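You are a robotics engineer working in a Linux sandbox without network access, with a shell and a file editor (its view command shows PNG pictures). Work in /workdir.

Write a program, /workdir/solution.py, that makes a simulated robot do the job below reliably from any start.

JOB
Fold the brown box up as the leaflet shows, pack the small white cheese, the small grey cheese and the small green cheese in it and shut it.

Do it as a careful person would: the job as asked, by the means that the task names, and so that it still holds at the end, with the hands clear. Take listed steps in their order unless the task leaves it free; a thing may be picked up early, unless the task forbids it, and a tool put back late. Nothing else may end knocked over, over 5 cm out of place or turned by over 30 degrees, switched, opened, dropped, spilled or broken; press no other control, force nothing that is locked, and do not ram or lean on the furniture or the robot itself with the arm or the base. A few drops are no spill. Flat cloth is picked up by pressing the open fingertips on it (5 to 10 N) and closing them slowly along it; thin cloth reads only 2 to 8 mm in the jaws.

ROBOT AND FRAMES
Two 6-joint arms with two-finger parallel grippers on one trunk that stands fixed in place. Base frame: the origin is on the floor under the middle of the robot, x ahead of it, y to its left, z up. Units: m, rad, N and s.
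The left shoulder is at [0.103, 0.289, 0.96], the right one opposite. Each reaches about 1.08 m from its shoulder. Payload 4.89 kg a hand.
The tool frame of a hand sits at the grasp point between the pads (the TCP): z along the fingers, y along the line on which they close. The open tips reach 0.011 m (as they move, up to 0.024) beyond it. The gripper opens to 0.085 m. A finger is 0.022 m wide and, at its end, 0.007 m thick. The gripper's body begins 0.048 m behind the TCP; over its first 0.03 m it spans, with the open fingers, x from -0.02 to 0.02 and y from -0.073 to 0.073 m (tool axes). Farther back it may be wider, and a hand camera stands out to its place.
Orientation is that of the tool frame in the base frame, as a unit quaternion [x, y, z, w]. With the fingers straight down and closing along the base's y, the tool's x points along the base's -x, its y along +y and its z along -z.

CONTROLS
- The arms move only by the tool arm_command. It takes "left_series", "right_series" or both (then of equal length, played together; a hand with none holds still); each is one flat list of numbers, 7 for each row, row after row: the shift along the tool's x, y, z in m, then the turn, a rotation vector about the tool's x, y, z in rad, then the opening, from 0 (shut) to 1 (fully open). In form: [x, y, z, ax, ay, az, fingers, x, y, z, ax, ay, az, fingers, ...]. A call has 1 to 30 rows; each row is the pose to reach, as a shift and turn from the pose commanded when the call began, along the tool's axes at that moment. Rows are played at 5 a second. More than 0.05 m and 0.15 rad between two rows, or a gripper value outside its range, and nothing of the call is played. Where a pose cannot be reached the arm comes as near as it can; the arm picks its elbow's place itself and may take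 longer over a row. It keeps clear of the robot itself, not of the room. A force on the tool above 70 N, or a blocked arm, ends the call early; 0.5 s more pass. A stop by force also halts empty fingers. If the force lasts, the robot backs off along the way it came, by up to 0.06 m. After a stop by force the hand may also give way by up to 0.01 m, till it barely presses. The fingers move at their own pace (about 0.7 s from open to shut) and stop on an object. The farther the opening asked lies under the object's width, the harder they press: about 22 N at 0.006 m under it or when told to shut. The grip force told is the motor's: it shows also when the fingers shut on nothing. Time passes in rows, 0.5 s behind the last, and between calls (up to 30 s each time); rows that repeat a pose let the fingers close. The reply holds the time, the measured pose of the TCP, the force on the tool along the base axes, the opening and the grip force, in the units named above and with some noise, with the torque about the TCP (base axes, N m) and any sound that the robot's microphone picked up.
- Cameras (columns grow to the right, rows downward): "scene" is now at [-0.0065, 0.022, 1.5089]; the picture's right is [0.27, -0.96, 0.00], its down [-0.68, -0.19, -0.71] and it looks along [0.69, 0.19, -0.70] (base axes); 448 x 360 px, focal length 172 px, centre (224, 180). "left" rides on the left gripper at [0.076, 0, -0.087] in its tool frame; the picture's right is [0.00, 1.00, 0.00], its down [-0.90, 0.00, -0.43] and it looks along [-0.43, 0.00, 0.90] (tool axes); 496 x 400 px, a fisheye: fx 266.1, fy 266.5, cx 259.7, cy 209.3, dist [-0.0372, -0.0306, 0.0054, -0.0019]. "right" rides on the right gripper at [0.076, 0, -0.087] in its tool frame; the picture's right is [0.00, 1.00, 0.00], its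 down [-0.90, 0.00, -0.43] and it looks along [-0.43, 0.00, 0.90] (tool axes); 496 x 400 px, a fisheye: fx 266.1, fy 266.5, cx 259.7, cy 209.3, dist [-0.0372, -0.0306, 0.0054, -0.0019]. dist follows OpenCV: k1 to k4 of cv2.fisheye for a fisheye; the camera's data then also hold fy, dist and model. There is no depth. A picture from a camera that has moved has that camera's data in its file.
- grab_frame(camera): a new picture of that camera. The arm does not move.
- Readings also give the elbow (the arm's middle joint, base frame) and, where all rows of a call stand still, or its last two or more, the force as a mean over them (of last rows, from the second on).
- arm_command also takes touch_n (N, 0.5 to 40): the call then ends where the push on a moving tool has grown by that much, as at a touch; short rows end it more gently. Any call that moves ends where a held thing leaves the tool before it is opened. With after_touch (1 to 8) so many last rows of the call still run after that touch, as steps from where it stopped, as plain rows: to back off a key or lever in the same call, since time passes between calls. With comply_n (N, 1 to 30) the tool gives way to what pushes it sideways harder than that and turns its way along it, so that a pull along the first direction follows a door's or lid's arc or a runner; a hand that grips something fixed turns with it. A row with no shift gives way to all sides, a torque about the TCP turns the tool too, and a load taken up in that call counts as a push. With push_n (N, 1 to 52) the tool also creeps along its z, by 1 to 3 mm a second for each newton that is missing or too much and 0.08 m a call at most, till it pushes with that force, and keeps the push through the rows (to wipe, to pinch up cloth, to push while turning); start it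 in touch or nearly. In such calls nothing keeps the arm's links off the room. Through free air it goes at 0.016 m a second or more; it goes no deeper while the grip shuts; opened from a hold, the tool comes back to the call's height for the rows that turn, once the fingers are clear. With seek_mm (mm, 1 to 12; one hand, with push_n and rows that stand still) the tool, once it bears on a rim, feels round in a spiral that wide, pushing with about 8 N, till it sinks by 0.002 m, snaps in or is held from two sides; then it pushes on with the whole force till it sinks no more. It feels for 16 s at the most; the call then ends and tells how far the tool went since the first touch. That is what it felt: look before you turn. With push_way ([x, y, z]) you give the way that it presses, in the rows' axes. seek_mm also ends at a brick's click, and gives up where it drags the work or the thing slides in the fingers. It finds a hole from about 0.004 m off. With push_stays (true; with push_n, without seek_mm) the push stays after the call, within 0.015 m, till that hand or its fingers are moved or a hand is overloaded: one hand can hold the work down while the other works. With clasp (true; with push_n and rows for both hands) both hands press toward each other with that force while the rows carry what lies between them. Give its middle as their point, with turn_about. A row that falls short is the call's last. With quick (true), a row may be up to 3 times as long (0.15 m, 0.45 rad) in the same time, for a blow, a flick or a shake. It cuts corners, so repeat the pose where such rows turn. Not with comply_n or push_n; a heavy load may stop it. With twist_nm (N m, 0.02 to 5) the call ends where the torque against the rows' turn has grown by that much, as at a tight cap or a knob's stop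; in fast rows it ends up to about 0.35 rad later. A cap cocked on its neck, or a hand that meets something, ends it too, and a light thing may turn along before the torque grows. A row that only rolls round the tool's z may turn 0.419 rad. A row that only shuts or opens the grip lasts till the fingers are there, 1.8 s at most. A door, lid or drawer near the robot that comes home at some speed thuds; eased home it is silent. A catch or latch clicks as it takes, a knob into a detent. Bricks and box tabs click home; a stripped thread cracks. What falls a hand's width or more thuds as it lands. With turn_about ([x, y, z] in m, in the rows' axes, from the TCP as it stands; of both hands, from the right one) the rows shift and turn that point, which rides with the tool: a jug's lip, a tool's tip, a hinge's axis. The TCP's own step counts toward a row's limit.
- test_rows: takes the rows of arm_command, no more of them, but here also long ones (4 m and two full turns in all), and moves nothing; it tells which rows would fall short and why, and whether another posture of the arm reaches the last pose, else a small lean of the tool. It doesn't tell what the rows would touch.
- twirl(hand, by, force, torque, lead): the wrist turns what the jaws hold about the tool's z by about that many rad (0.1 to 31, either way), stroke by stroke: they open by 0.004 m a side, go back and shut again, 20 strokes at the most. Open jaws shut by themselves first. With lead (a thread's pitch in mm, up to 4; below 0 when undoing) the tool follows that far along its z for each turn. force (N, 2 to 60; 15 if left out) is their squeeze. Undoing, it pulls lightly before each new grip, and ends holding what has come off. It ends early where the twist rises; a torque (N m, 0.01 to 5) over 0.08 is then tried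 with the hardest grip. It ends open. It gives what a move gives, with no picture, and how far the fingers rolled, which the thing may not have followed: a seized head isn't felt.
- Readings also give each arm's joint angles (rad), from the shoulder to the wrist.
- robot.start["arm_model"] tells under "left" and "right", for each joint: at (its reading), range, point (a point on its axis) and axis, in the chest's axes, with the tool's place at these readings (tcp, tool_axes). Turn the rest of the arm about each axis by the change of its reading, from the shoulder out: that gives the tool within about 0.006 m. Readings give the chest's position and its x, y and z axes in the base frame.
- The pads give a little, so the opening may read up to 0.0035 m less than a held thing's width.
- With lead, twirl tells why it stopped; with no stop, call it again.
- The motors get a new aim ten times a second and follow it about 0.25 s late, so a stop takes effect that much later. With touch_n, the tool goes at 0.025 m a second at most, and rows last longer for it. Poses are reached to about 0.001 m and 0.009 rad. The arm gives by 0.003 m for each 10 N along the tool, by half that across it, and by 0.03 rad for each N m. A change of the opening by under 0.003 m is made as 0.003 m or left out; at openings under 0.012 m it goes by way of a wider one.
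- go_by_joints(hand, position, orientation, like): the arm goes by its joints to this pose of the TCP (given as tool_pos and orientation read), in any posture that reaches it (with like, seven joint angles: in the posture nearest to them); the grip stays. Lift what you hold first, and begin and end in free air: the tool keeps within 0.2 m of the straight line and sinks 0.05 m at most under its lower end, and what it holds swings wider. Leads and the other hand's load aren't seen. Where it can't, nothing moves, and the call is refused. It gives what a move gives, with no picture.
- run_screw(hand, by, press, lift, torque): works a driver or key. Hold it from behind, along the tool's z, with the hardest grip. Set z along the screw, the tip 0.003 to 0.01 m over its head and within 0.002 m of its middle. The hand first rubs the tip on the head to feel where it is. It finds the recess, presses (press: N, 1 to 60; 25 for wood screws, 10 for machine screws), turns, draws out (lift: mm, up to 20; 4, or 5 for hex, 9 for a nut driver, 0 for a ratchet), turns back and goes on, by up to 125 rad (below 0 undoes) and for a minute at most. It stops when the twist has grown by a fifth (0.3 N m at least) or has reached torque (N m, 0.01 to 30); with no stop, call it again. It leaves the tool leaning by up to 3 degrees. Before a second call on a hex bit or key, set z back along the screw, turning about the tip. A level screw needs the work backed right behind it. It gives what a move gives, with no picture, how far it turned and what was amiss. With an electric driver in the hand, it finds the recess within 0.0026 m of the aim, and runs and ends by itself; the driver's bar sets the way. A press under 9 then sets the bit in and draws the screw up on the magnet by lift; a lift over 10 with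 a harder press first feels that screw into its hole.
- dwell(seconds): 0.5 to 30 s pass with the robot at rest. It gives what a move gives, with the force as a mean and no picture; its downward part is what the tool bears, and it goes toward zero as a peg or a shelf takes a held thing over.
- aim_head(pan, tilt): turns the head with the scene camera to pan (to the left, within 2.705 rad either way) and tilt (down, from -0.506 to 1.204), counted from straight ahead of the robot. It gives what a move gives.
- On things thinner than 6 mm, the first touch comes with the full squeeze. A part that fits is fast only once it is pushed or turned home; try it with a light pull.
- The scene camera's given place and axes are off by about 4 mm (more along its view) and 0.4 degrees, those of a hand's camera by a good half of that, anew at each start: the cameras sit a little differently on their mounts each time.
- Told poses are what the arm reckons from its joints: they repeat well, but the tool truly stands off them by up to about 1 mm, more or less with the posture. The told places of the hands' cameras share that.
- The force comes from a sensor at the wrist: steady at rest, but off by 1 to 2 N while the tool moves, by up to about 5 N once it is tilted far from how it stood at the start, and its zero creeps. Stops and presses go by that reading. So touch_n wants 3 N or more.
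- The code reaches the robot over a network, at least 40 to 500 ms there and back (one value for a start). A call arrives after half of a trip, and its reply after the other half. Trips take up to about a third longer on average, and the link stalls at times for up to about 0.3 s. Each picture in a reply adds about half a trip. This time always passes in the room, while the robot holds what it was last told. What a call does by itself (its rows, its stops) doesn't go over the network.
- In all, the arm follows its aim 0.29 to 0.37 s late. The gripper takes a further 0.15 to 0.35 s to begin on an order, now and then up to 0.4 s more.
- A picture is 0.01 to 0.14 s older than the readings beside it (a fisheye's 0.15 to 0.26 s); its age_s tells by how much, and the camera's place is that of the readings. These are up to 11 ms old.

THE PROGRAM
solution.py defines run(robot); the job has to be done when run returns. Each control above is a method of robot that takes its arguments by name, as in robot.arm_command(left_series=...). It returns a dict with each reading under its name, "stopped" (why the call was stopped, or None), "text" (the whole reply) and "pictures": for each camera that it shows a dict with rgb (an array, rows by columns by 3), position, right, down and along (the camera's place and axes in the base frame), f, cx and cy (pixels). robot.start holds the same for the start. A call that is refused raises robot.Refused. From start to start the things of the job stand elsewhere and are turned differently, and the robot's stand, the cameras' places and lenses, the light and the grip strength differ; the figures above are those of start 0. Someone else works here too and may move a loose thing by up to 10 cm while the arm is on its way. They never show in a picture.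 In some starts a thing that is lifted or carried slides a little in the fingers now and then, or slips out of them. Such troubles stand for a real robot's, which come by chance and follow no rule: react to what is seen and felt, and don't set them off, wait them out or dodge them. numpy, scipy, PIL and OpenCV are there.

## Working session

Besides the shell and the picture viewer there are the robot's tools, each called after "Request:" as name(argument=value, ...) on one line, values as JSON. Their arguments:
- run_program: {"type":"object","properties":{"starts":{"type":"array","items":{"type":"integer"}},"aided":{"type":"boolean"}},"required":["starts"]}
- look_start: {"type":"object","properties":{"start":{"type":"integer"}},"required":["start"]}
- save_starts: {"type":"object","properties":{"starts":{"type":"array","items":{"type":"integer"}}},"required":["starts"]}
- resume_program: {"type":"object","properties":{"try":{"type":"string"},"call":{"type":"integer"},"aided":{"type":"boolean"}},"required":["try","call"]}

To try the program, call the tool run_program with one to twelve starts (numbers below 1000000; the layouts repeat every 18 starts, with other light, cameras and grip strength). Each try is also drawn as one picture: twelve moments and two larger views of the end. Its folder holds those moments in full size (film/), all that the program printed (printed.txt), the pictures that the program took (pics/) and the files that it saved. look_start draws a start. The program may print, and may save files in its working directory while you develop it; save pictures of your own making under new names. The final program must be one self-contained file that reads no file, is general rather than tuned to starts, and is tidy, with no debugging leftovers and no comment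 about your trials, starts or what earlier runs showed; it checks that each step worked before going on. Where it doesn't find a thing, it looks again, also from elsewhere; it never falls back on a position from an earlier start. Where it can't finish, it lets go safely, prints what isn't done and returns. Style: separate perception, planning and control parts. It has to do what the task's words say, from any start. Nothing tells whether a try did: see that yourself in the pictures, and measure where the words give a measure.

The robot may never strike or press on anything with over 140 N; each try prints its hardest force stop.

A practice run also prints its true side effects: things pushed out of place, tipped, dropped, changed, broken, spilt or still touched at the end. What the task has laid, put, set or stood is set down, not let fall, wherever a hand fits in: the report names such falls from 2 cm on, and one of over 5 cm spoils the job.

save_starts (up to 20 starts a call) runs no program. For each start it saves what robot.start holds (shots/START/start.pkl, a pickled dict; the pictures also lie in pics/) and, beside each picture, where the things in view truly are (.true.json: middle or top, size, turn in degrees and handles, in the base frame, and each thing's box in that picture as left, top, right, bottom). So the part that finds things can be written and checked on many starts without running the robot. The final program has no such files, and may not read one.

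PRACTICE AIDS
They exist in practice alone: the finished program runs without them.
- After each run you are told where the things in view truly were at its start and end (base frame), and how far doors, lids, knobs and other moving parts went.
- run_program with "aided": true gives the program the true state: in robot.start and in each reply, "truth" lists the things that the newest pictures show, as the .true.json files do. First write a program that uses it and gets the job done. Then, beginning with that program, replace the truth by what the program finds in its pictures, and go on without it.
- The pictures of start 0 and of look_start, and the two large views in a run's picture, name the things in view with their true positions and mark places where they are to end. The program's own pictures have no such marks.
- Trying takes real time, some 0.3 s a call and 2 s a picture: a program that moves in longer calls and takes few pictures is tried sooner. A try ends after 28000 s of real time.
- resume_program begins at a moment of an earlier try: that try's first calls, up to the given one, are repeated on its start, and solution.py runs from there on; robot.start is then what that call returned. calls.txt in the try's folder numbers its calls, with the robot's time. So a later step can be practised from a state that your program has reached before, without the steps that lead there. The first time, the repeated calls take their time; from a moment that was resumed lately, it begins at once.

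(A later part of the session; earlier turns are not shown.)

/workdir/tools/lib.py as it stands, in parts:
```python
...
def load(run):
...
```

```bash
cd /workdir && awk '/^== 4/,/^== 5/' runs/038_start15/log.txt | cut -c1-230 | head -90
```

```text
== 4 roll and lock the front wall (after call 115, real 407)
#116 223.5 roll_front:881 |L(1.1 -199.5 102.4) F(-0 0 0) g0/22.7 |R(-0.5 39.9 100.1) F(0 -1 0) g0/21.3 | Rs=77 Ls=76 Rfe=85 Lfe=82 B(-0.4 -1.3) 0.3
#117 225.0 hold_down:775 |R(-0.2 40.0 11.8) F(0 -1 1) g0/21.1 | Rs=77 Ls=76 Rfe=85 Lfe=82 B(-0.4 -1.3) 0.3
#118 226.4 hold_down:777 touch_n=4 |R(-0.4 39.8 7.4) F(1 -1 2) g0/19.4 | Rs=77 Ls=76 Rfe=85 Lfe=82 B(-0.6 -1.3) 0.3
#119 228.5 hold_down:779 push_n=35 |R(-0.3 39.8 7.2) F(2 -5 36) g0/19.1 | Rs=77 Ls=76 Rfe=85 Lfe=82 B(-0.6 -1.1) 0.3
#120 231.0 feel_hinge:801 |L(0.7 -200.8 10.6) F(0 0 0) g0/23.0 | Rs=77 Ls=76 Rfe=85 Lfe=82 B(-0.6 -1.1) 0.3
#121 232.7 feel_hinge:803 touch_n=3 |L(-0.7 -199.0 -0.7) F(0 1 2) g0/22.6 | Rs=77 Ls=76 Rfe=85 Lfe=82 B(-0.6 -0.9) 0.3
#122 233.8 feel_hinge:805 |L(0.7 -197.3 -0.1) F(0 -0 0) g0/22.8 | Rs=77 Ls=76 Rfe=85 Lfe=82 B(-0.6 -0.9) 0.3
#123 235.3 feel_hinge:806 touch_n=5 |L(0.3 -191.2 -0.4) F(1 -1 0) g0/23.1 | Rs=77 Ls=76 Rfe=85 Lfe=82 B(-0.6 -0.5) 0.3
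#124 237.2 pry:815 |L(-0.7 -168.4 38.4) F(2 -11 9) g0/23.0 | Rs=77 Ls=76 Rfe=85 Lfe=82 wt=14 iw=40 B(-1.2 1.5) -0.7
#125 238.5 pry:817 |L(0.1 -195.7 0.6) F(0 0 0) g0/22.6 | Rs=77 Ls=76 Rfe=85 Lfe=82 wt=2 iw=16 B(-1.2 1.5) -0.7
#126 241.4 crease_inner_wall:869 |L(0.1 -116.5 25.5) F(0 -4 1) g0/22.9 | Rs=77 Ls=76 Rfe=85 Lfe=82 fw=4 wt=13 iw=125 B(-1.2 1.7) -0.7
#127 245.1 crease_inner_wall:871 seconds=3 | Rs=77 Ls=76 Rfe=85 Lfe=82 fw=4 wt=12 iw=127 B(-1.2 1.7) -0.7
#128 246.8 crease_inner_wall:872 |L(0.6 -187.7 81.7) F(0 1 -0) g0/23.2 | Rs=77 Ls=76 Rfe=85 Lfe=82 wt=3 iw=72 B(-1.2 1.7) -0.7
#129 249.0 roll_front:886 |L(40.1 -108.0 7.1) F(-0 -0 0) g85/0.0 | Rs=77 Ls=76 Rfe=85 Lfe=82 wt=3 iw=72 B(-1.2 1.7) -0.7
#130 250.5 roll_front:887 |L(40.1 -88.4 30.8) F(3 -11 1) g86/0.0 | Rs=77 Ls=76 Rfe=85 Lfe=82 fw=24 wt=5 iw=83 B(-1.2 1.7) -0.7
#131 252.6 roll_front:890 |L(40.0 -45.4 67.7) F(0 -2 1) g85/0.0 | Rs=77 Ls=76 Rfe=88 Lfe=88 fw=86 wt=3 iw=72 B(-1.2 1.7) -0.7
#132 255.1 roll_front:891 |L(41.1 -69.9 59.2) F(-0 -1 0) g34/0.2 | Rs=76 Ls=75 Rfe=89 Lfe=88 fw=86 wt=2 iw=70 B(-1.2 1.7) -0.7
#133 258.7 roll_front:892 |L(38.6 -66.9 31.4) F(-1 -4 12) g43/8.5 | Rs=80 Ls=80 Rfe=90 Lfe=92 fw=90 wt=2 iw=100 B(-1.2 1.7) -0.7
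#134 260.2 roll_front:895 |L(39.1 -68.6 27.0) F(-2 2 7) g42/4.2 | Rs=80 Ls=81 Rfe=89 Lfe=91 fw=89 wt=4 iw=99 B(-1.2 1.7) -0.7
#135 262.3 roll_front:895 |L(39.8 -74.5 26.4) F(2 1 1) g38/7.5 | Rs=80 Ls=80 Rfe=88 Lfe=89 fw=85 wt=5 iw=98 B(-1.2 1.7) -0.7
    >> stopped in row 3 (left hand): the held thing left the tool; the commanded pose is now the measured one
#136 263.4 roll_front:895 |L(40.0 -74.8 26.2) F(1 1 8) g38/7.4 | Rs=80 Ls=80 Rfe=88 Lfe=88 fw=85 wt=5 iw=98 B(-1.2 1.7) -0.7
#137 264.9 roll_front:895 |L(40.1 -75.4 26.3) F(1 9 7) g38/6.8 | Rs=81 Ls=81 Rfe=88 Lfe=88 fw=84 wt=5 iw=98 B(-1.2 1.7) -0.7
#138 266.2 roll_front:896 |R(2.2 41.7 74.3) F(1 -1 0) g0/21.5 | Rs=81 Ls=81 Rfe=88 Lfe=88 fw=84 wt=5 iw=99 B(-1.8 0.5) -0.7
#139 268.4 press_wall_top:906 |R(-42.2 -77.4 62.1) F(0 -0 0) g0/20.9 | Rs=81 Ls=81 Rfe=88 Lfe=88 fw=84 wt=5 iw=100 B(-1.8 0.3) -0.7
#140 269.8 press_wall_top:908 touch_n=5 |R(-42.8 -77.5 59.6) F(0 0 2) g0/20.9 | Rs=81 Ls=81 Rfe=88 Lfe=88 fw=84 wt=5 iw=100 B(-1.8 0.3) -0.7
#141 271.9 press_wall_top:910 push_n=25 |R(-42.8 -78.1 58.4) F(-1 1 25) g0/18.7 | Rs=81 Ls=81 Rfe=88 Lfe=88 fw=84 wt=5 iw=100 B(-1.8 0.3) -0.7
#142 274.0 press_wall_top:910 push_n=40 |R(-42.6 -78.7 57.9) F(-3 1 41) g0/19.4 | Rs=81 Ls=81 Rfe=88 Lfe=88 fw=83 wt=6 iw=100 B(-1.6 0.3) 0.3
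#143 276.1 press_wall_top:910 push_n=50 |R(-42.5 -79.2 57.6) F(-2 -0 50) g0/18.9 | Rs=82 Ls=82 Rfe=88 Lfe=88 fw=83 wt=7 iw=100 B(-1.6 0.5) 0.3
#144 277.4 press_wall_top:911 |R(-37.2 -78.9 89.0) F(0 1 -0) g0/20.7 | Rs=81 Ls=81 Rfe=88 Lfe=88 fw=83 wt=6 iw=99 B(-2.2 1.3) 0.3
#145 279.1 press_wall_top:912 |R(-42.3 59.2 109.6) F(1 -1 0) g0/20.7 | Rs=81 Ls=81 Rfe=88 Lfe=88 fw=83 wt=6 iw=99 B(-2.4 1.5) 0.3
#146 281.6 roll_front:898 |L(40.3 -78.0 30.5) F(1 -0 3) g35/0.4 | Rs=81 Ls=80 Rfe=88 Lfe=88 fw=83 wt=6 iw=94 B(-2.4 1.7) 0.3
    >> stopped in row 1 (left hand): the held thing left the tool; the commanded pose is now the measured one
#147 283.8 roll_front:898 |L(39.2 -76.4 26.2) F(1 3 10) g36/6.3 | Rs=81 Ls=81 Rfe=88 Lfe=88 fw=84 wt=6 iw=99 B(-2.4 1.7) 0.3
#148 285.1 roll_front:899 |L(40.1 -78.1 104.2) F(1 1 -1) g32/0.1 | Rs=80 Ls=80 Rfe=85 Lfe=82 fw=49 wt=3 iw=72 B(1.1 19.9) 1.3
    >> stopped in row 2 (left hand): the held thing left the tool; the commanded pose is now the measured one
#149 287.2 roll_front:899 |L(39.8 -76.2 111.3) F(1 1 -1) g30/0.1 | Rs=80 Ls=80 Rfe=85 Lfe=82 fw=49 wt=3 iw=72 B(1.1 19.9) 1.3
#150 291.5 locate_box:1093 |L(21.0 -120.6 215.5) F(1 1 -0) g85/0.1 |R(19.5 199.7 215.7) F(-0 -1 -0) g85/0.1 | Rs=80 Rfe=85 Lfe=82 fw=49 wt=3 iw=72 B(1.1 19.8) 1.3
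  FIT False before B(1.1 19.8) 1.3 after B(-0.8 -1.4) 0.0 
  SEEN {'front wall': 45, 'wall top': 25, 'inner wall': 70, 'near side': 78, 'far side': 78, 'near front ear': 84, 'far front ear': 84} true Rs=80 Rfe=85 Lfe=82 fw=49 wt=3 iw=72
#153 296.1 roll_front:881 |L(0.2 -198.1 100.4) F(0 0 0) g0/24.0 |R(-0.6 39.6 100.3) F(1 -1 1) g0/22.7 | Rs=80 Ls=80 Rfe=85 Lfe=82 fw=49 wt=3 iw=72 B(-0.7 -1.2) 0.0
#154 297.6 hold_down:775 |R(-0.8 39.7 12.1) F(-0 -0 2) g0/22.7 | Rs=80 Ls=80 Rfe=85 Lfe=82 fw=49 wt=3 iw=72 B(-0.7 -1.2) 0.0
#155 298.9 hold_down:777 touch_n=4 |R(-0.4 39.7 7.7) F(0 -1 2) g0/19.1 | Rs=80 Ls=80 Rfe=85 Lfe=82 fw=49 wt=3 iw=72 B(-0.7 -1.2) 0.0
#156 301.1 hold_down:779 push_n=35 |R(-0.5 39.9 7.1) F(2 -6 36) g0/18.5 | Rs=80 Ls=80 Rfe=85 Lfe=82 fw=49 wt=3 iw=72 B(-0.7 -1.2) 0.0
#157 304.3 roll_front:889 |L(39.6 -99.1 31.7) F(0 1 -0) g85/0.0 | Rs=80 Ls=80 Rfe=85 Lfe=82 fw=49 wt=3 iw=72 B(-0.7 -1.2) 0.0
#158 306.4 roll_front:890 |L(39.4 -45.4 67.2) F(1 -1 -0) g85/0.3 | Rs=80 Ls=78 Rfe=89 Lfe=89 fw=89 wt=3 iw=72 B(-0.7 -1.2) 0.0
#159 308.9 roll_front:891 |L(39.5 -70.3 59.1) F(-0 0 -0) g34/0.6 | Rs=78 Ls=77 Rfe=89 Lfe=89 fw=89 wt=3 iw=72 B(-0.7 -1.0) 0.0
#160 312.7 roll_front:892 |L(38.4 -64.8 45.1) F(5 -2 37) g40/20.4 | Rs=81 Ls=81 Rfe=90 Lfe=90 fw=91 wt=8 iw=104 B(-0.9 -1.0) 0.0
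#161 314.2 roll_front:895 |L(38.9 -68.2 41.7) F(6 -1 35) g32/14.0 | Rs=82 Ls=82 Rfe=91 Lfe=91 fw=91 wt=14 iw=108 B(-1.1 -1.0) 0.0
#162 315.7 roll_front:895 |L(39.0 -71.3 37.8) F(5 5 28) g27/22.1 | Rs=84 Ls=84 Rfe=90 Lfe=90 fw=90 wt=20 iw=113 B(-1.1 -1.0) 0.0
#163 317.9 roll_front:895 |L(38.9 -74.2 31.0) F(2 10 16) g22/24.5 | Rs=86 Ls=86 Rfe=90 Lfe=90 fw=90 wt=32 iw=118 B(-1.1 -1.0) 0.0
#164 320.3 roll_front:896 |R(2.0 40.7 75.2) F(-0 -1 0) g0/22.5 | Rs=87 Ls=87 Rfe=90 Lfe=90 fw=90 wt=51 iw=122 B(-1.1 -1.0) 0.0
#165 322.4 press_wall_top:906 |R(-42.3 -77.6 62.4) F(1 -0 0) g0/22.8 | Rs=88 Ls=88 Rfe=90 Lfe=90 fw=90 wt=56 iw=121 B(-1.1 -1.0) 0.0
#166 323.9 press_wall_top:908 touch_n=5 |R(-42.3 -78.1 56.8) F(1 0 1) g0/22.8 | Rs=88 Ls=88 Rfe=90 Lfe=90 fw=90 wt=57 iw=120 B(-1.1 -1.0) 0.0
#167 326.7 press_wall_top:910 push_n=25 |R(-42.1 -77.4 53.9) F(1 1 21) g0/19.2 | Rs=89 Ls=89 Rfe=90 Lfe=90 fw=90 wt=77 iw=103 B(-1.1 -1.0) 0.0
#168 328.8 press_wall_top:910 push_n=40 |R(-42.0 -77.5 52.3) F(-2 3 40) g0/18.4 | Rs=89 Ls=89 Rfe=90 Lfe=90 fw=90 wt=88 iw=92 B(-1.1 -1.2) 0.0
    >> heard: click, click
#169 330.9 press_wall_top:910 push_n=50 |R(-41.9 -77.8 52.1) F(-2 3 50) g0/19.0 | Rs=89 Ls=89 Rfe=90 Lfe=90 fw=90 wt=91 iw=90 B(-0.7 -1.2) 0.0
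#170 332.2 press_wall_top:911 |R(-37.4 -78.5 84.3) F(0 -0 0) g0/22.9 | Rs=89 Ls=89 Rfe=90 Lfe=90 fw=90 wt=91 iw=90 B(-1.3 -0.8) 0.0
#171 334.0 press_wall_top:912 |R(-41.7 58.7 110.6) F(1 -1 0) g0/23.1 | Rs=89 Ls=89 Rfe=90 Lfe=90 fw=90 wt=91 iw=90 B(-1.5 -0.4) 0.0
#172 336.8 roll_front:898 |L(39.0 -79.0 25.1) F(1 1 -1) g30/0.1 | Rs=89 Ls=89 Rfe=90 Lfe=90 fw=89 wt=89 iw=90 B(-1.5 -0.6) 0.0
#173 338.1 roll_front:899 |L(39.5 -78.9 110.8) F(0 1 -1) g30/0.0 | Rs=89 Ls=89 Rfe=90 Lfe=90 fw=89 wt=89 iw=90 B(-1.5 -0.6) 0.0
#174 342.4 locate_box:1093 |L(20.8 -119.9 215.1) F(1 1 -1) g85/0.2 |R(19.7 199.9 216.2) F(-1 -1 0) g85/0.0 | Rs=89 Rfe=90 Lfe=90 fw=89 wt=89 iw=90 B(-1.5 -0.6) 0.0
  FIT False before B(-1.5 -0.6) 0.0 after B(1.3 -1.2) 0.3 
  SEEN {'front wall': 90, 'wall top': 80, 'inner wall': 100, 'near side': 88, 'far side': 88, 'near front ear': 90, 'far front ear': 90} true Rs=89 Rfe=90 Lfe=90 fw=89 wt=89 iw=90
== 5 fold the back ears in (after call 176, real 646)
```

```bash
cd /workdir && for r in runs/037_start* runs/038_start*; do echo $r; grep -E 'roll_front:(890|891|892|88[6-9])' $r/log.txt | head -0; awk '/^== 4/,/^== 5/' $r/log.txt | grep -E 'roll_front' | awk 'NR>=4 && NR<=6' | sed -E 's/R[sfe]+=[0-9]+ //g; s/L[sfe]+=[0-9]+ //g' | cut -c1-130; awk '/^== 4/,/^== 5/' $r/log.txt | grep -E 'push_n=(25|40|50)|click|!!' | sed -E 's/R[sfe]+=[0-9]+ //g; s/L[sfe]+=[0-9]+ //g' | sed -E 's/.*push_n=([0-9]+).*\| (fw.*) B.*/\1: \2/' | tr '\n' '|' | cut -c1-260; echo; done
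```

```text
runs/037_start0
#124 230.6 roll_front:885 |L(40.2 -46.0 66.8) F(0 -3 0) g85/0.5 | fw=85 wt=3 iw=72 B(0.2 2.5) 0.2
#125 233.1 roll_front:886 |L(40.2 -70.3 58.2) F(0 -2 -1) g35/0.7 | fw=85 wt=2 iw=72 B(0.2 2.5) 0.2
#126 236.5 roll_front:887 |L(40.2 -64.8 29.9) F(-1 1 8) g54/4.9 | fw=86 wt=4 iw=96 B(0.2 2.5) 0.2
25: fw=77 wt=6 iw=99|40: fw=77 wt=7 iw=100|50: fw=77 wt=9 iw=100|25: fw=90 wt=73 iw=107|40: fw=90 wt=88 iw=92|    >> heard: click, click|50: fw=90 wt=90 iw=90|

runs/037_start13
#136 245.3 roll_front:885 |L(39.8 -44.9 66.8) F(-0 -3 1) g85/0.0 | fw=86 iw=74 B(0.2 1.9) -0.5
#137 247.7 roll_front:886 |L(40.0 -69.0 58.6) F(0 -2 1) g34/0.8 | fw=87 iw=71 B(0.2 1.9) -0.5
#138 251.2 roll_front:887 |L(38.6 -61.0 53.1) F(9 -3 55) g40/36.3 | fw=91 wt=2 iw=94 B(-0.0 1.9) -0.5
25: fw=90 wt=61 iw=118|40: fw=90 wt=86 iw=95|    >> heard: click, click|50: fw=90 wt=90 iw=91|

runs/037_start6

runs/037_start8
#172 331.4 roll_front:885 |R(39.4 -44.0 65.8) F(1 -1 -1) g85/1.3 | fw=88 wt=4 iw=73 B(-0.6 1.3) -0.3
#173 333.8 roll_front:886 |R(38.9 -69.0 58.4) F(0 1 -1) g34/1.0 | fw=87 wt=4 iw=72 B(-0.6 1.3) -0.3
#174 337.9 roll_front:887 |R(38.0 -63.1 46.6) F(6 -3 44) g38/24.0 | fw=90 wt=8 iw=104 B(-0.6 1.3) -0.3
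25: fw=90 wt=60 iw=119|40: fw=90 wt=80 iw=100|    >> heard: click, click|50: fw=90 wt=86 iw=94|

runs/038_start1
#91 179.8 roll_front:890 |L(41.1 -44.9 66.6) F(1 -3 1) g85/0.9 | fw=86 wt=2 iw=73 B(1.5 2.7) 1.1
#92 182.2 roll_front:891 |L(41.2 -69.5 57.9) F(2 -2 2) g34/0.2 | fw=86 wt=2 iw=71 B(1.5 2.7) 1.1
#93 185.7 roll_front:892 |L(40.0 -61.0 51.3) F(3 4 47) g39/21.4 | fw=91 wt=2 iw=98 B(1.5 2.7) 0.1
25: fw=90 wt=68 iw=112|40: fw=90 wt=87 iw=93|    >> heard: click, click|50: fw=90 wt=90 iw=90|

runs/038_start10
#110 218.3 roll_front:890 |L(39.7 -45.1 68.7) F(0 -3 3) g85/0.1 | fw=86 wt=3 iw=73 B(0.9 2.2) -0.4
#111 220.8 roll_front:891 |L(39.8 -69.7 60.0) F(-1 -2 2) g34/0.8 | fw=86 iw=70 B(0.9 2.2) -0.4
#112 223.7 roll_front:892 |L(38.7 -60.2 53.7) F(3 3 50) g42/28.5 | fw=91 iw=94 B(0.9 2.2) -0.4
25: fw=90 wt=66 iw=114|40: fw=90 wt=87 iw=94|    >> heard: click, click|50: fw=90 wt=90 iw=90|

runs/038_start12
#117 257.6 roll_front:890 |L(40.1 -44.7 67.2) F(1 -2 -0) g85/0.7 | fw=86 wt=3 iw=73 B(-0.7 1.7) 0.4
#118 260.3 roll_front:891 |L(40.2 -69.0 59.0) F(0 -1 -2) g34/0.7 | fw=87 wt=2 iw=72 B(-0.7 1.7) 0.4
#119 264.1 roll_front:892 |L(39.1 -63.5 39.6) F(3 -1 30) g40/18.7 | fw=90 wt=12 iw=112 B(-0.7 1.5) 0.4
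25: fw=90 wt=60 iw=120|40: fw=90 wt=61 iw=118|50: fw=90 wt=81 iw=99|    >> heard: click, click|

runs/038_start15
#131 252.6 roll_front:890 |L(40.0 -45.4 67.7) F(0 -2 1) g85/0.0 | fw=86 wt=3 iw=72 B(-1.2 1.7) -0.7
#132 255.1 roll_front:891 |L(41.1 -69.9 59.2) F(-0 -1 0) g34/0.2 | fw=86 wt=2 iw=70 B(-1.2 1.7) -0.7
#133 258.7 roll_front:892 |L(38.6 -66.9 31.4) F(-1 -4 12) g43/8.5 | fw=90 wt=2 iw=100 B(-1.2 1.7) -0.7
25: fw=84 wt=5 iw=100|40: fw=83 wt=6 iw=100|50: fw=83 wt=7 iw=100|25: fw=90 wt=77 iw=103|40: fw=90 wt=88 iw=92|    >> heard: click, click|50: fw=90 wt=91 iw=90|

runs/038_start17

runs/038_start2
#117 211.6 roll_front:890 |L(40.0 -44.6 67.3) F(0 -3 2) g85/1.9 | fw=86 wt=3 iw=71 B(0.1 2.2) -0.7
#118 214.0 roll_front:891 |L(39.8 -68.7 58.9) F(0 -1 2) g34/0.6 | fw=87 wt=2 iw=68 B(0.1 2.2) -0.7
#119 216.8 roll_front:892 |L(38.7 -59.7 53.2) F(6 -0 52) g42/30.6 | fw=91 wt=2 iw=92 B(0.1 2.2) -0.7
25: fw=90 wt=62 iw=118|40: fw=90 wt=86 iw=94|    >> heard: click, click|50: fw=90 wt=90 iw=90|

runs/038_start3
#117 202.4 roll_front:890 |L(40.1 -44.9 67.3) F(0 -2 2) g85/0.0 | fw=86 wt=3 iw=70 B(-0.5 2.0) 0.1
#118 204.7 roll_front:891 |L(39.9 -69.8 58.6) F(2 -1 2) g34/0.3 | fw=86 wt=2 iw=69 B(-0.5 2.0) 0.1
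#119 207.6 roll_front:892 |L(38.9 -66.8 30.7) F(-3 -6 12) g43/9.1 | fw=90 wt=3 iw=96 B(-0.5 2.0) 0.1
25: fw=79 wt=7 iw=97|40: fw=79 wt=8 iw=97|50: fw=79 wt=9 iw=97|25: fw=90 wt=60 iw=119|40: fw=90 wt=85 iw=95|    >> heard: click, click|50: fw=90 wt=90 iw=91|

runs/038_start4
#117 230.0 roll_front:890 |L(39.8 -46.1 68.5) F(-1 -3 1) g85/0.1 | fw=86 wt=3 iw=72 B(-0.4 1.1) -0.6
#118 232.5 roll_front:891 |L(40.4 -70.2 59.4) F(1 -3 -1) g34/0.6 | fw=87 wt=2 iw=70 B(-0.4 1.1) -0.6
#119 236.1 roll_front:892 |L(38.9 -62.4 51.9) F(6 -0 49) g40/24.2 | fw=91 wt=2 iw=98 B(-0.6 1.1) -0.6
25: fw=90 wt=60 iw=120|40: fw=90 wt=61 iw=118|50: fw=90 wt=82 iw=99|    >> heard: click, click|

runs/038_start5
!! roll_front: the edge of the card is not where it was seen
#171 300.3 roll_front:881 |L(-1.0 -198.3 99.8) F(0 -0 -0) g0/31.8 |R(0.1 39.3 99.7) F(1 0 -1) g0/30.3 | B(-10.6 -0.2) -2.7
!! roll_front: the card does not lift
!! roll_front: the card does not lift|!! roll_front: the edge of the card is not where it was seen|!! roll_front: the card does not lift|25: fw=90 wt=63 iw=117|40: fw=90 wt=86 iw=94|    >> heard: click, click|50: fw=90 wt=90 iw=91|

runs/038_start6
#105 237.9 roll_front:890 |L(39.4 -45.2 67.5) F(1 -2 1) g85/0.5 | fw=86 wt=2 iw=73 B(-0.5 2.0) -0.2
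#106 240.6 roll_front:891 |L(39.4 -69.7 58.5) F(0 -1 -1) g34/0.7 | fw=86 wt=2 iw=73 B(-0.5 2.0) -0.2
#107 244.6 roll_front:892 |L(39.0 -63.6 38.8) F(-2 4 22) g38/10.8 | fw=90 wt=12 iw=114 B(-0.5 2.0) -0.2
25: fw=90 wt=74 iw=106|40: fw=90 wt=88 iw=93|    >> heard: click, click|50: fw=90 wt=90 iw=90|

runs/038_start7
#108 229.8 roll_front:890 |L(39.7 -44.7 66.7) F(1 -2 2) g85/0.3 | fw=87 wt=2 iw=74 B(-0.8 0.6) 0.0
#109 232.5 roll_front:891 |L(40.2 -69.4 58.7) F(1 -1 2) g34/0.9 | fw=88 wt=2 iw=72 B(-0.8 0.6) 0.0
#110 236.5 roll_front:892 |L(38.6 -62.9 45.7) F(3 -1 39) g41/20.7 | fw=90 wt=6 iw=104 B(-0.8 0.6) 0.0
25: fw=90 wt=64 iw=116|40: fw=90 wt=87 iw=94|    >> heard: click, click|50: fw=90 wt=90 iw=90|

runs/038_start9
```

```bash
cd /workdir && for r in runs/038_start10 runs/038_start4 runs/038_start12; do echo $r; awk '/^== 4/,/^== 5/' $r/log.txt | grep -E 'roll_front:89[2-9]|press_wall|>>' | sed -E 's/[RL]fe=[0-9]+ //g; s/ B\(.*//' | cut -c1-130; done; grep -E 'raise_panel' runs/038_start10/log.txt | head -8 | cut -c1-150
```

```text
runs/038_start10
#112 223.7 roll_front:892 |L(38.7 -60.2 53.7) F(3 3 50) g42/28.5 | Rs=79 Ls=79 fw=91 iw=94
#113 225.2 roll_front:895 |L(40.0 -66.6 39.8) F(4 1 32) g32/20.1 | Rs=84 Ls=83 fw=90 wt=17 iw=114
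#114 227.5 roll_front:895 |L(40.0 -72.0 35.1) F(2 1 23) g20/13.5 | Rs=86 Ls=86 fw=90 wt=34 iw=116
#115 229.7 roll_front:895 |L(39.8 -76.0 28.6) F(-1 3 12) g10/10.2 | Rs=87 Ls=87 fw=90 wt=54 iw=122
#116 231.0 roll_front:896 |R(2.3 41.1 72.6) F(1 -1 0) g0/30.3 | Rs=88 Ls=88 fw=90 wt=58 iw=121
#117 233.1 press_wall_top:906 |R(-42.2 -76.9 62.7) F(0 -1 1) g0/30.2 | Rs=88 Ls=88 fw=90 wt=60 iw=120
#118 234.7 press_wall_top:908 touch_n=5 |R(-42.1 -76.6 54.9) F(1 -1 3) g0/30.3 | Rs=88 Ls=88 fw=90 wt=60 iw=119
#119 236.8 press_wall_top:910 push_n=25 |R(-42.1 -76.4 53.7) F(-2 0 24) g0/28.3 | Rs=88 Ls=88 fw=90 wt=66 iw=114
#120 238.9 press_wall_top:910 push_n=40 |R(-42.0 -76.0 51.1) F(-4 1 39) g0/27.7 | Rs=89 Ls=89 fw=90 wt=87 iw=94
    >> heard: click, click
#121 241.1 press_wall_top:910 push_n=50 |R(-41.9 -76.4 50.7) F(-3 2 50) g0/28.3 | Rs=89 Ls=89 fw=90 wt=90 iw=90
#122 242.4 press_wall_top:911 |R(-37.0 -76.8 83.9) F(-0 -2 1) g0/30.8 | Rs=89 Ls=89 fw=90 wt=90 iw=90
#123 244.1 press_wall_top:912 |R(-41.7 60.1 110.4) F(1 -1 0) g0/30.2 | Rs=89 Ls=89 fw=90 wt=90 iw=90
#124 246.9 roll_front:898 |L(39.7 -76.9 25.4) F(1 -1 0) g30/0.0 | Rs=89 Ls=89 fw=89 wt=89 iw=90
#125 248.2 roll_front:899 |L(40.2 -76.7 110.6) F(1 -0 -0) g30/0.0 | Rs=89 Ls=89 fw=89 wt=89 iw=90
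runs/038_start4
#119 236.1 roll_front:892 |L(38.9 -62.4 51.9) F(6 -0 49) g40/24.2 | Rs=80 Ls=80 fw=91 wt=2 iw=98
#120 238.3 roll_front:895 |L(39.5 -68.6 37.7) F(4 -2 28) g27/8.9 | Rs=84 Ls=84 fw=91 wt=23 iw=112
#121 240.2 roll_front:895 |L(39.4 -71.8 31.1) F(2 -3 2) g22/32.8 | Rs=86 Ls=86 fw=90 wt=33 iw=117
    >> stopped in row 3 (left hand): the held thing left the tool; the commanded pose is now the measured one
#122 242.1 roll_front:895 |L(39.6 -73.4 25.9) F(0 -3 10) g16/5.5 | Rs=87 Ls=87 fw=90 wt=41 iw=122
#123 243.9 roll_front:895 |L(39.5 -76.3 22.9) F(1 4 4) g12/16.8 | Rs=87 Ls=87 fw=91 wt=50 iw=124
#124 246.0 roll_front:896 |R(2.7 40.9 72.5) F(-0 0 -1) g0/25.3 | Rs=88 Ls=88 fw=91 wt=58 iw=121
#125 248.1 press_wall_top:906 |R(-42.2 -76.7 62.1) F(1 0 0) g0/25.4 | Rs=88 Ls=88 fw=90 wt=59 iw=121
#126 249.6 press_wall_top:908 touch_n=5 |R(-42.7 -77.2 55.6) F(1 0 1) g0/25.6 | Rs=88 Ls=88 fw=90 wt=59 iw=120
#127 251.7 press_wall_top:910 push_n=25 |R(-43.0 -76.8 54.3) F(-2 -0 26) g0/32.1 | Rs=88 Ls=88 fw=90 wt=60 iw=120
#128 253.8 press_wall_top:910 push_n=40 |R(-42.8 -77.0 54.0) F(-3 1 40) g0/31.3 | Rs=88 Ls=88 fw=90 wt=61 iw=118
#129 256.0 press_wall_top:910 push_n=50 |R(-42.6 -76.4 51.9) F(-5 3 49) g0/31.8 | Rs=89 Ls=89 fw=90 wt=82 iw=99
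    >> heard: click, click
#130 257.3 press_wall_top:911 |R(-37.4 -77.3 84.7) F(0 0 0) g0/25.5 | Rs=89 Ls=89 fw=90 wt=82 iw=98
#131 259.9 press_wall_top:912 |R(-42.4 59.3 109.7) F(0 -0 -1) g0/25.0 | Rs=89 Ls=89 fw=90 wt=82 iw=98
#132 262.6 roll_front:898 |L(39.8 -78.1 22.7) F(-1 -0 0) g30/0.0 | Rs=89 Ls=89 fw=90 wt=80 iw=99
#133 263.9 roll_front:899 |L(39.6 -78.2 107.7) F(0 -0 -0) g30/0.1 | Rs=89 Ls=89 fw=90 wt=80 iw=99
runs/038_start12
#119 264.1 roll_front:892 |L(39.1 -63.5 39.6) F(3 -1 30) g40/18.7 | Rs=83 Ls=82 fw=90 wt=12 iw=112
#120 265.8 roll_front:895 |L(39.9 -67.3 37.7) F(3 -1 31) g28/13.9 | Rs=84 Ls=84 fw=90 wt=22 iw=114
#121 267.6 roll_front:895 |L(40.0 -70.5 29.3) F(-1 5 14) g22/24.6 | Rs=86 Ls=86 fw=90 wt=34 iw=117
#122 269.3 roll_front:895 |L(39.8 -75.2 23.7) F(-4 6 4) g12/19.8 | Rs=87 Ls=87 fw=90 wt=49 iw=124
#123 271.5 roll_front:896 |R(1.6 41.2 72.6) F(-0 -0 -1) g0/34.4 | Rs=88 Ls=88 fw=91 wt=58 iw=121
#124 273.8 press_wall_top:906 |R(-41.9 -77.1 61.6) F(0 -0 -1) g0/34.4 | Rs=88 Ls=88 fw=90 wt=59 iw=120
#125 275.5 press_wall_top:908 touch_n=5 |R(-42.1 -76.2 55.1) F(1 0 1) g0/34.5 | Rs=88 Ls=88 fw=90 wt=59 iw=120
#126 277.9 press_wall_top:910 push_n=25 |R(-42.1 -76.4 53.8) F(-1 1 26) g0/32.8 | Rs=88 Ls=88 fw=90 wt=60 iw=120
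#127 280.2 press_wall_top:910 push_n=40 |R(-42.1 -76.7 53.5) F(-0 2 41) g0/33.3 | Rs=88 Ls=88 fw=90 wt=61 iw=118
#128 282.5 press_wall_top:910 push_n=50 |R(-41.8 -76.1 51.4) F(-3 3 48) g0/33.0 | Rs=89 Ls=89 fw=90 wt=81 iw=99
    >> heard: click, click
#129 284.0 press_wall_top:911 |R(-36.6 -76.1 84.0) F(1 -0 -1) g0/34.6 | Rs=89 Ls=89 fw=90 wt=82 iw=99
#130 285.9 press_wall_top:912 |R(-42.5 59.0 109.2) F(1 -1 -1) g0/34.3 | Rs=89 Ls=89 fw=90 wt=82 iw=99
#131 289.0 roll_front:898 |L(40.1 -77.7 23.1) F(-1 -1 -0) g30/0.1 | Rs=89 Ls=89 fw=90 wt=80 iw=99
#132 290.5 roll_front:899 |L(40.5 -77.7 108.4) F(-1 -1 -1) g30/0.0 | Rs=89 Ls=89 fw=90 wt=80 iw=99
#57 101.8 raise_panel:830 |R(-69.1 25.0 22.6) F(-5 -0 9) g0/27.6 | Ls=137 Lfe=-3 Lbe=-3 B(5.2 0.6) -1.1
#58 106.6 raise_panel:832 seconds=4 | Ls=138 Lfe=-8 Lbe=-8 B(5.2 0.6) -1.1
#59 108.5 raise_panel:833 |R(-125.8 25.6 89.5) F(0 -0 0) g0/30.5 | Ls=80 B(5.2 0.6) -1.1
#74 135.0 raise_panel:830 |L(72.6 0.9 20.1) F(6 1 7) g0/27.5 | Rs=137 Ls=80 Rfe=-5 Rbe=-5 B(0.0 0.5) -0.4
#75 139.7 raise_panel:832 seconds=4 | Rs=138 Ls=80 Rfe=-8 Rbe=-8 B(0.0 0.5) -0.4
#76 141.6 raise_panel:833 |L(132.1 -0.4 89.4) F(0 0 -0) g0/30.7 | Rs=80 Ls=80 B(0.0 0.5) -0.4
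#159 320.0 raise_panel:830 |R(-65.4 204.7 14.5) F(-0 -0 6) g0/28.0 | Rs=89 Ls=89 Rfe=90 Rbe=93 Lbe=94 iw=90 Lw=150 B(3.7 -1.7) 0.2
#160 324.7 raise_panel:832 seconds=4 | Rs=89 Ls=89 Rfe=90 Rbe=93 Lbe=94 iw=90 Lw=151 B(3.7 -1.7) 0.2
```

```bash
cd /workdir && grep -rhE '(Ls|Rs)=1(39|[4-7][0-9])' runs/*/printed.txt runs/*/log.txt 2>/dev/null | cut -c1-200 | head -30; python3 - <<'E'
import json,glob
for f in glob.glob('/workdir/shots/0/pics/*.true.json')[:1]:
    for t in json.load(open(f))['things']:
        if 'ear' in t['name'] or 'side' in t['name'] or 'wall' in t['name']: print(t)
E
```

```text
60.8 to 150 |R (33.0 -0.0 50.9) e(3.8 -0.0 1.2) F(9.9 2.7 6.3) g86.4 | Rs=140 Rfe=-12 Rbe=-12 box=[0.78, -0.043, 0.741],-177.0,0 
90.6 deeper |R(-66.4 0.1 21.6) e(-1.4 -0.3 3.8) F(-8.1 -1.1 10.4) g0 | Ls=140 Lfe=-10 Lbe=-10 B(2 -1 1) -1,0
99.1 deeper |R(-65.9 0.3 20.2) e(-2.8 -0.1 8.4) F(-8.2 0.5 18.2) g0 | Ls=143 Lfe=-14 Lbe=-14 B(2 -1 1) -1,0
#83 148.5 raise_panel:827 seconds=4 | Rs=140 Ls=79 Rfe=-12 Rbe=-12 B(-1.7 1.0) 0.4
#137 258.2 raise_panel:827 seconds=4 | Rs=79 Ls=140 Lfe=-12 Lbe=-12 B(-3.0 0.2) -0.3
#55 99.7 raise_panel:830 |L(72.7 -0.0 17.2) F(9 0 10) g0/34.2 | Rs=139 Ls=79 Rfe=-7 Rbe=-7 B(-0.2 0.7) -0.5
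#56 104.5 raise_panel:832 seconds=4 | Rs=141 Ls=79 Rfe=-13 Rbe=-13 B(-0.2 0.9) -0.5
#96 174.2 raise_panel:832 seconds=4 | Rs=139 Ls=79 Rfe=-8 Rbe=-8 B(-2.6 -0.7) -0.1
#82 140.8 raise_panel:832 seconds=4 | Rs=139 Ls=79 Rfe=-10 Rbe=-10 B(-1.2 0.8) 0.2
#95 161.6 raise_panel:830 |L(72.1 0.7 17.4) F(9 -2 9) g0/29.9 | Rs=139 Ls=79 Rfe=-7 Rbe=-7 B(-2.2 0.4) -0.5
#96 166.3 raise_panel:832 seconds=4 | Rs=141 Ls=79 Rfe=-13 Rbe=-13 B(-2.2 0.6) -0.5
#73 148.0 raise_panel:832 seconds=4 | Rs=140 Ls=79 Rfe=-11 Rbe=-11 B(-3.2 -0.4) 0.3
{'name': 'brown box inside', 'top': [0.848, 0.04, 0.743], 'size': [0.146, 0.126], 'yaw': 164.0}
{'name': 'brown box right back ear', 'centre': [0.713, -0.029, 0.741], 'handles': [[0.711, -0.05, 0.741]], 'moves': 'turns', 'axis': [-0.96, 0.28, 0.0], 'pivot': [0.719, -0.002, 0.741], 'now': 0.0, 'shut_open': [90.0, 0.0], 'box': [259, 188, 270, 195]}
{'name': 'brown box right side', 'centre': [0.742, 0.073, 0.741], 'moves': 'turns', 'axis': [0.28, 0.96, 0.0], 'pivot': [0.766, 0.066, 0.741], 'now': 0.0, 'shut_open': [90.0, 0.0], 'box': [235, 178, 262, 193]}
{'name': 'brown box back wall', 'centre': [0.819, -0.06, 0.741], 'moves': 'turns', 'axis': [-0.96, 0.28, 0.0], 'pivot': [0.826, -0.036, 0.741], 'now': -0.0, 'shut_open': [90.0, 0.0], 'box': [262, 171, 278, 191]}
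{'name': 'brown box right front ear', 'centre': [0.772, 0.176, 0.741], 'handles': [[0.782, 0.197, 0.741]], 'moves': 'turns', 'axis': [0.96, -0.28, 0.0], 'pivot': [0.763, 0.148, 0.741], 'now': -0.0, 'shut_open': [90.0, 0.0], 'box': [228, 175, 238, 182]}
{'name': 'brown box left back ear', 'centre': [0.926, -0.091, 0.741], 'handles': [[0.91, -0.108, 0.741]], 'moves': 'turns', 'axis': [-0.96, 0.28, 0.0], 'pivot': [0.934, -0.064, 0.741], 'now': 0.0, 'shut_open': [90.0, 0.0]}
```

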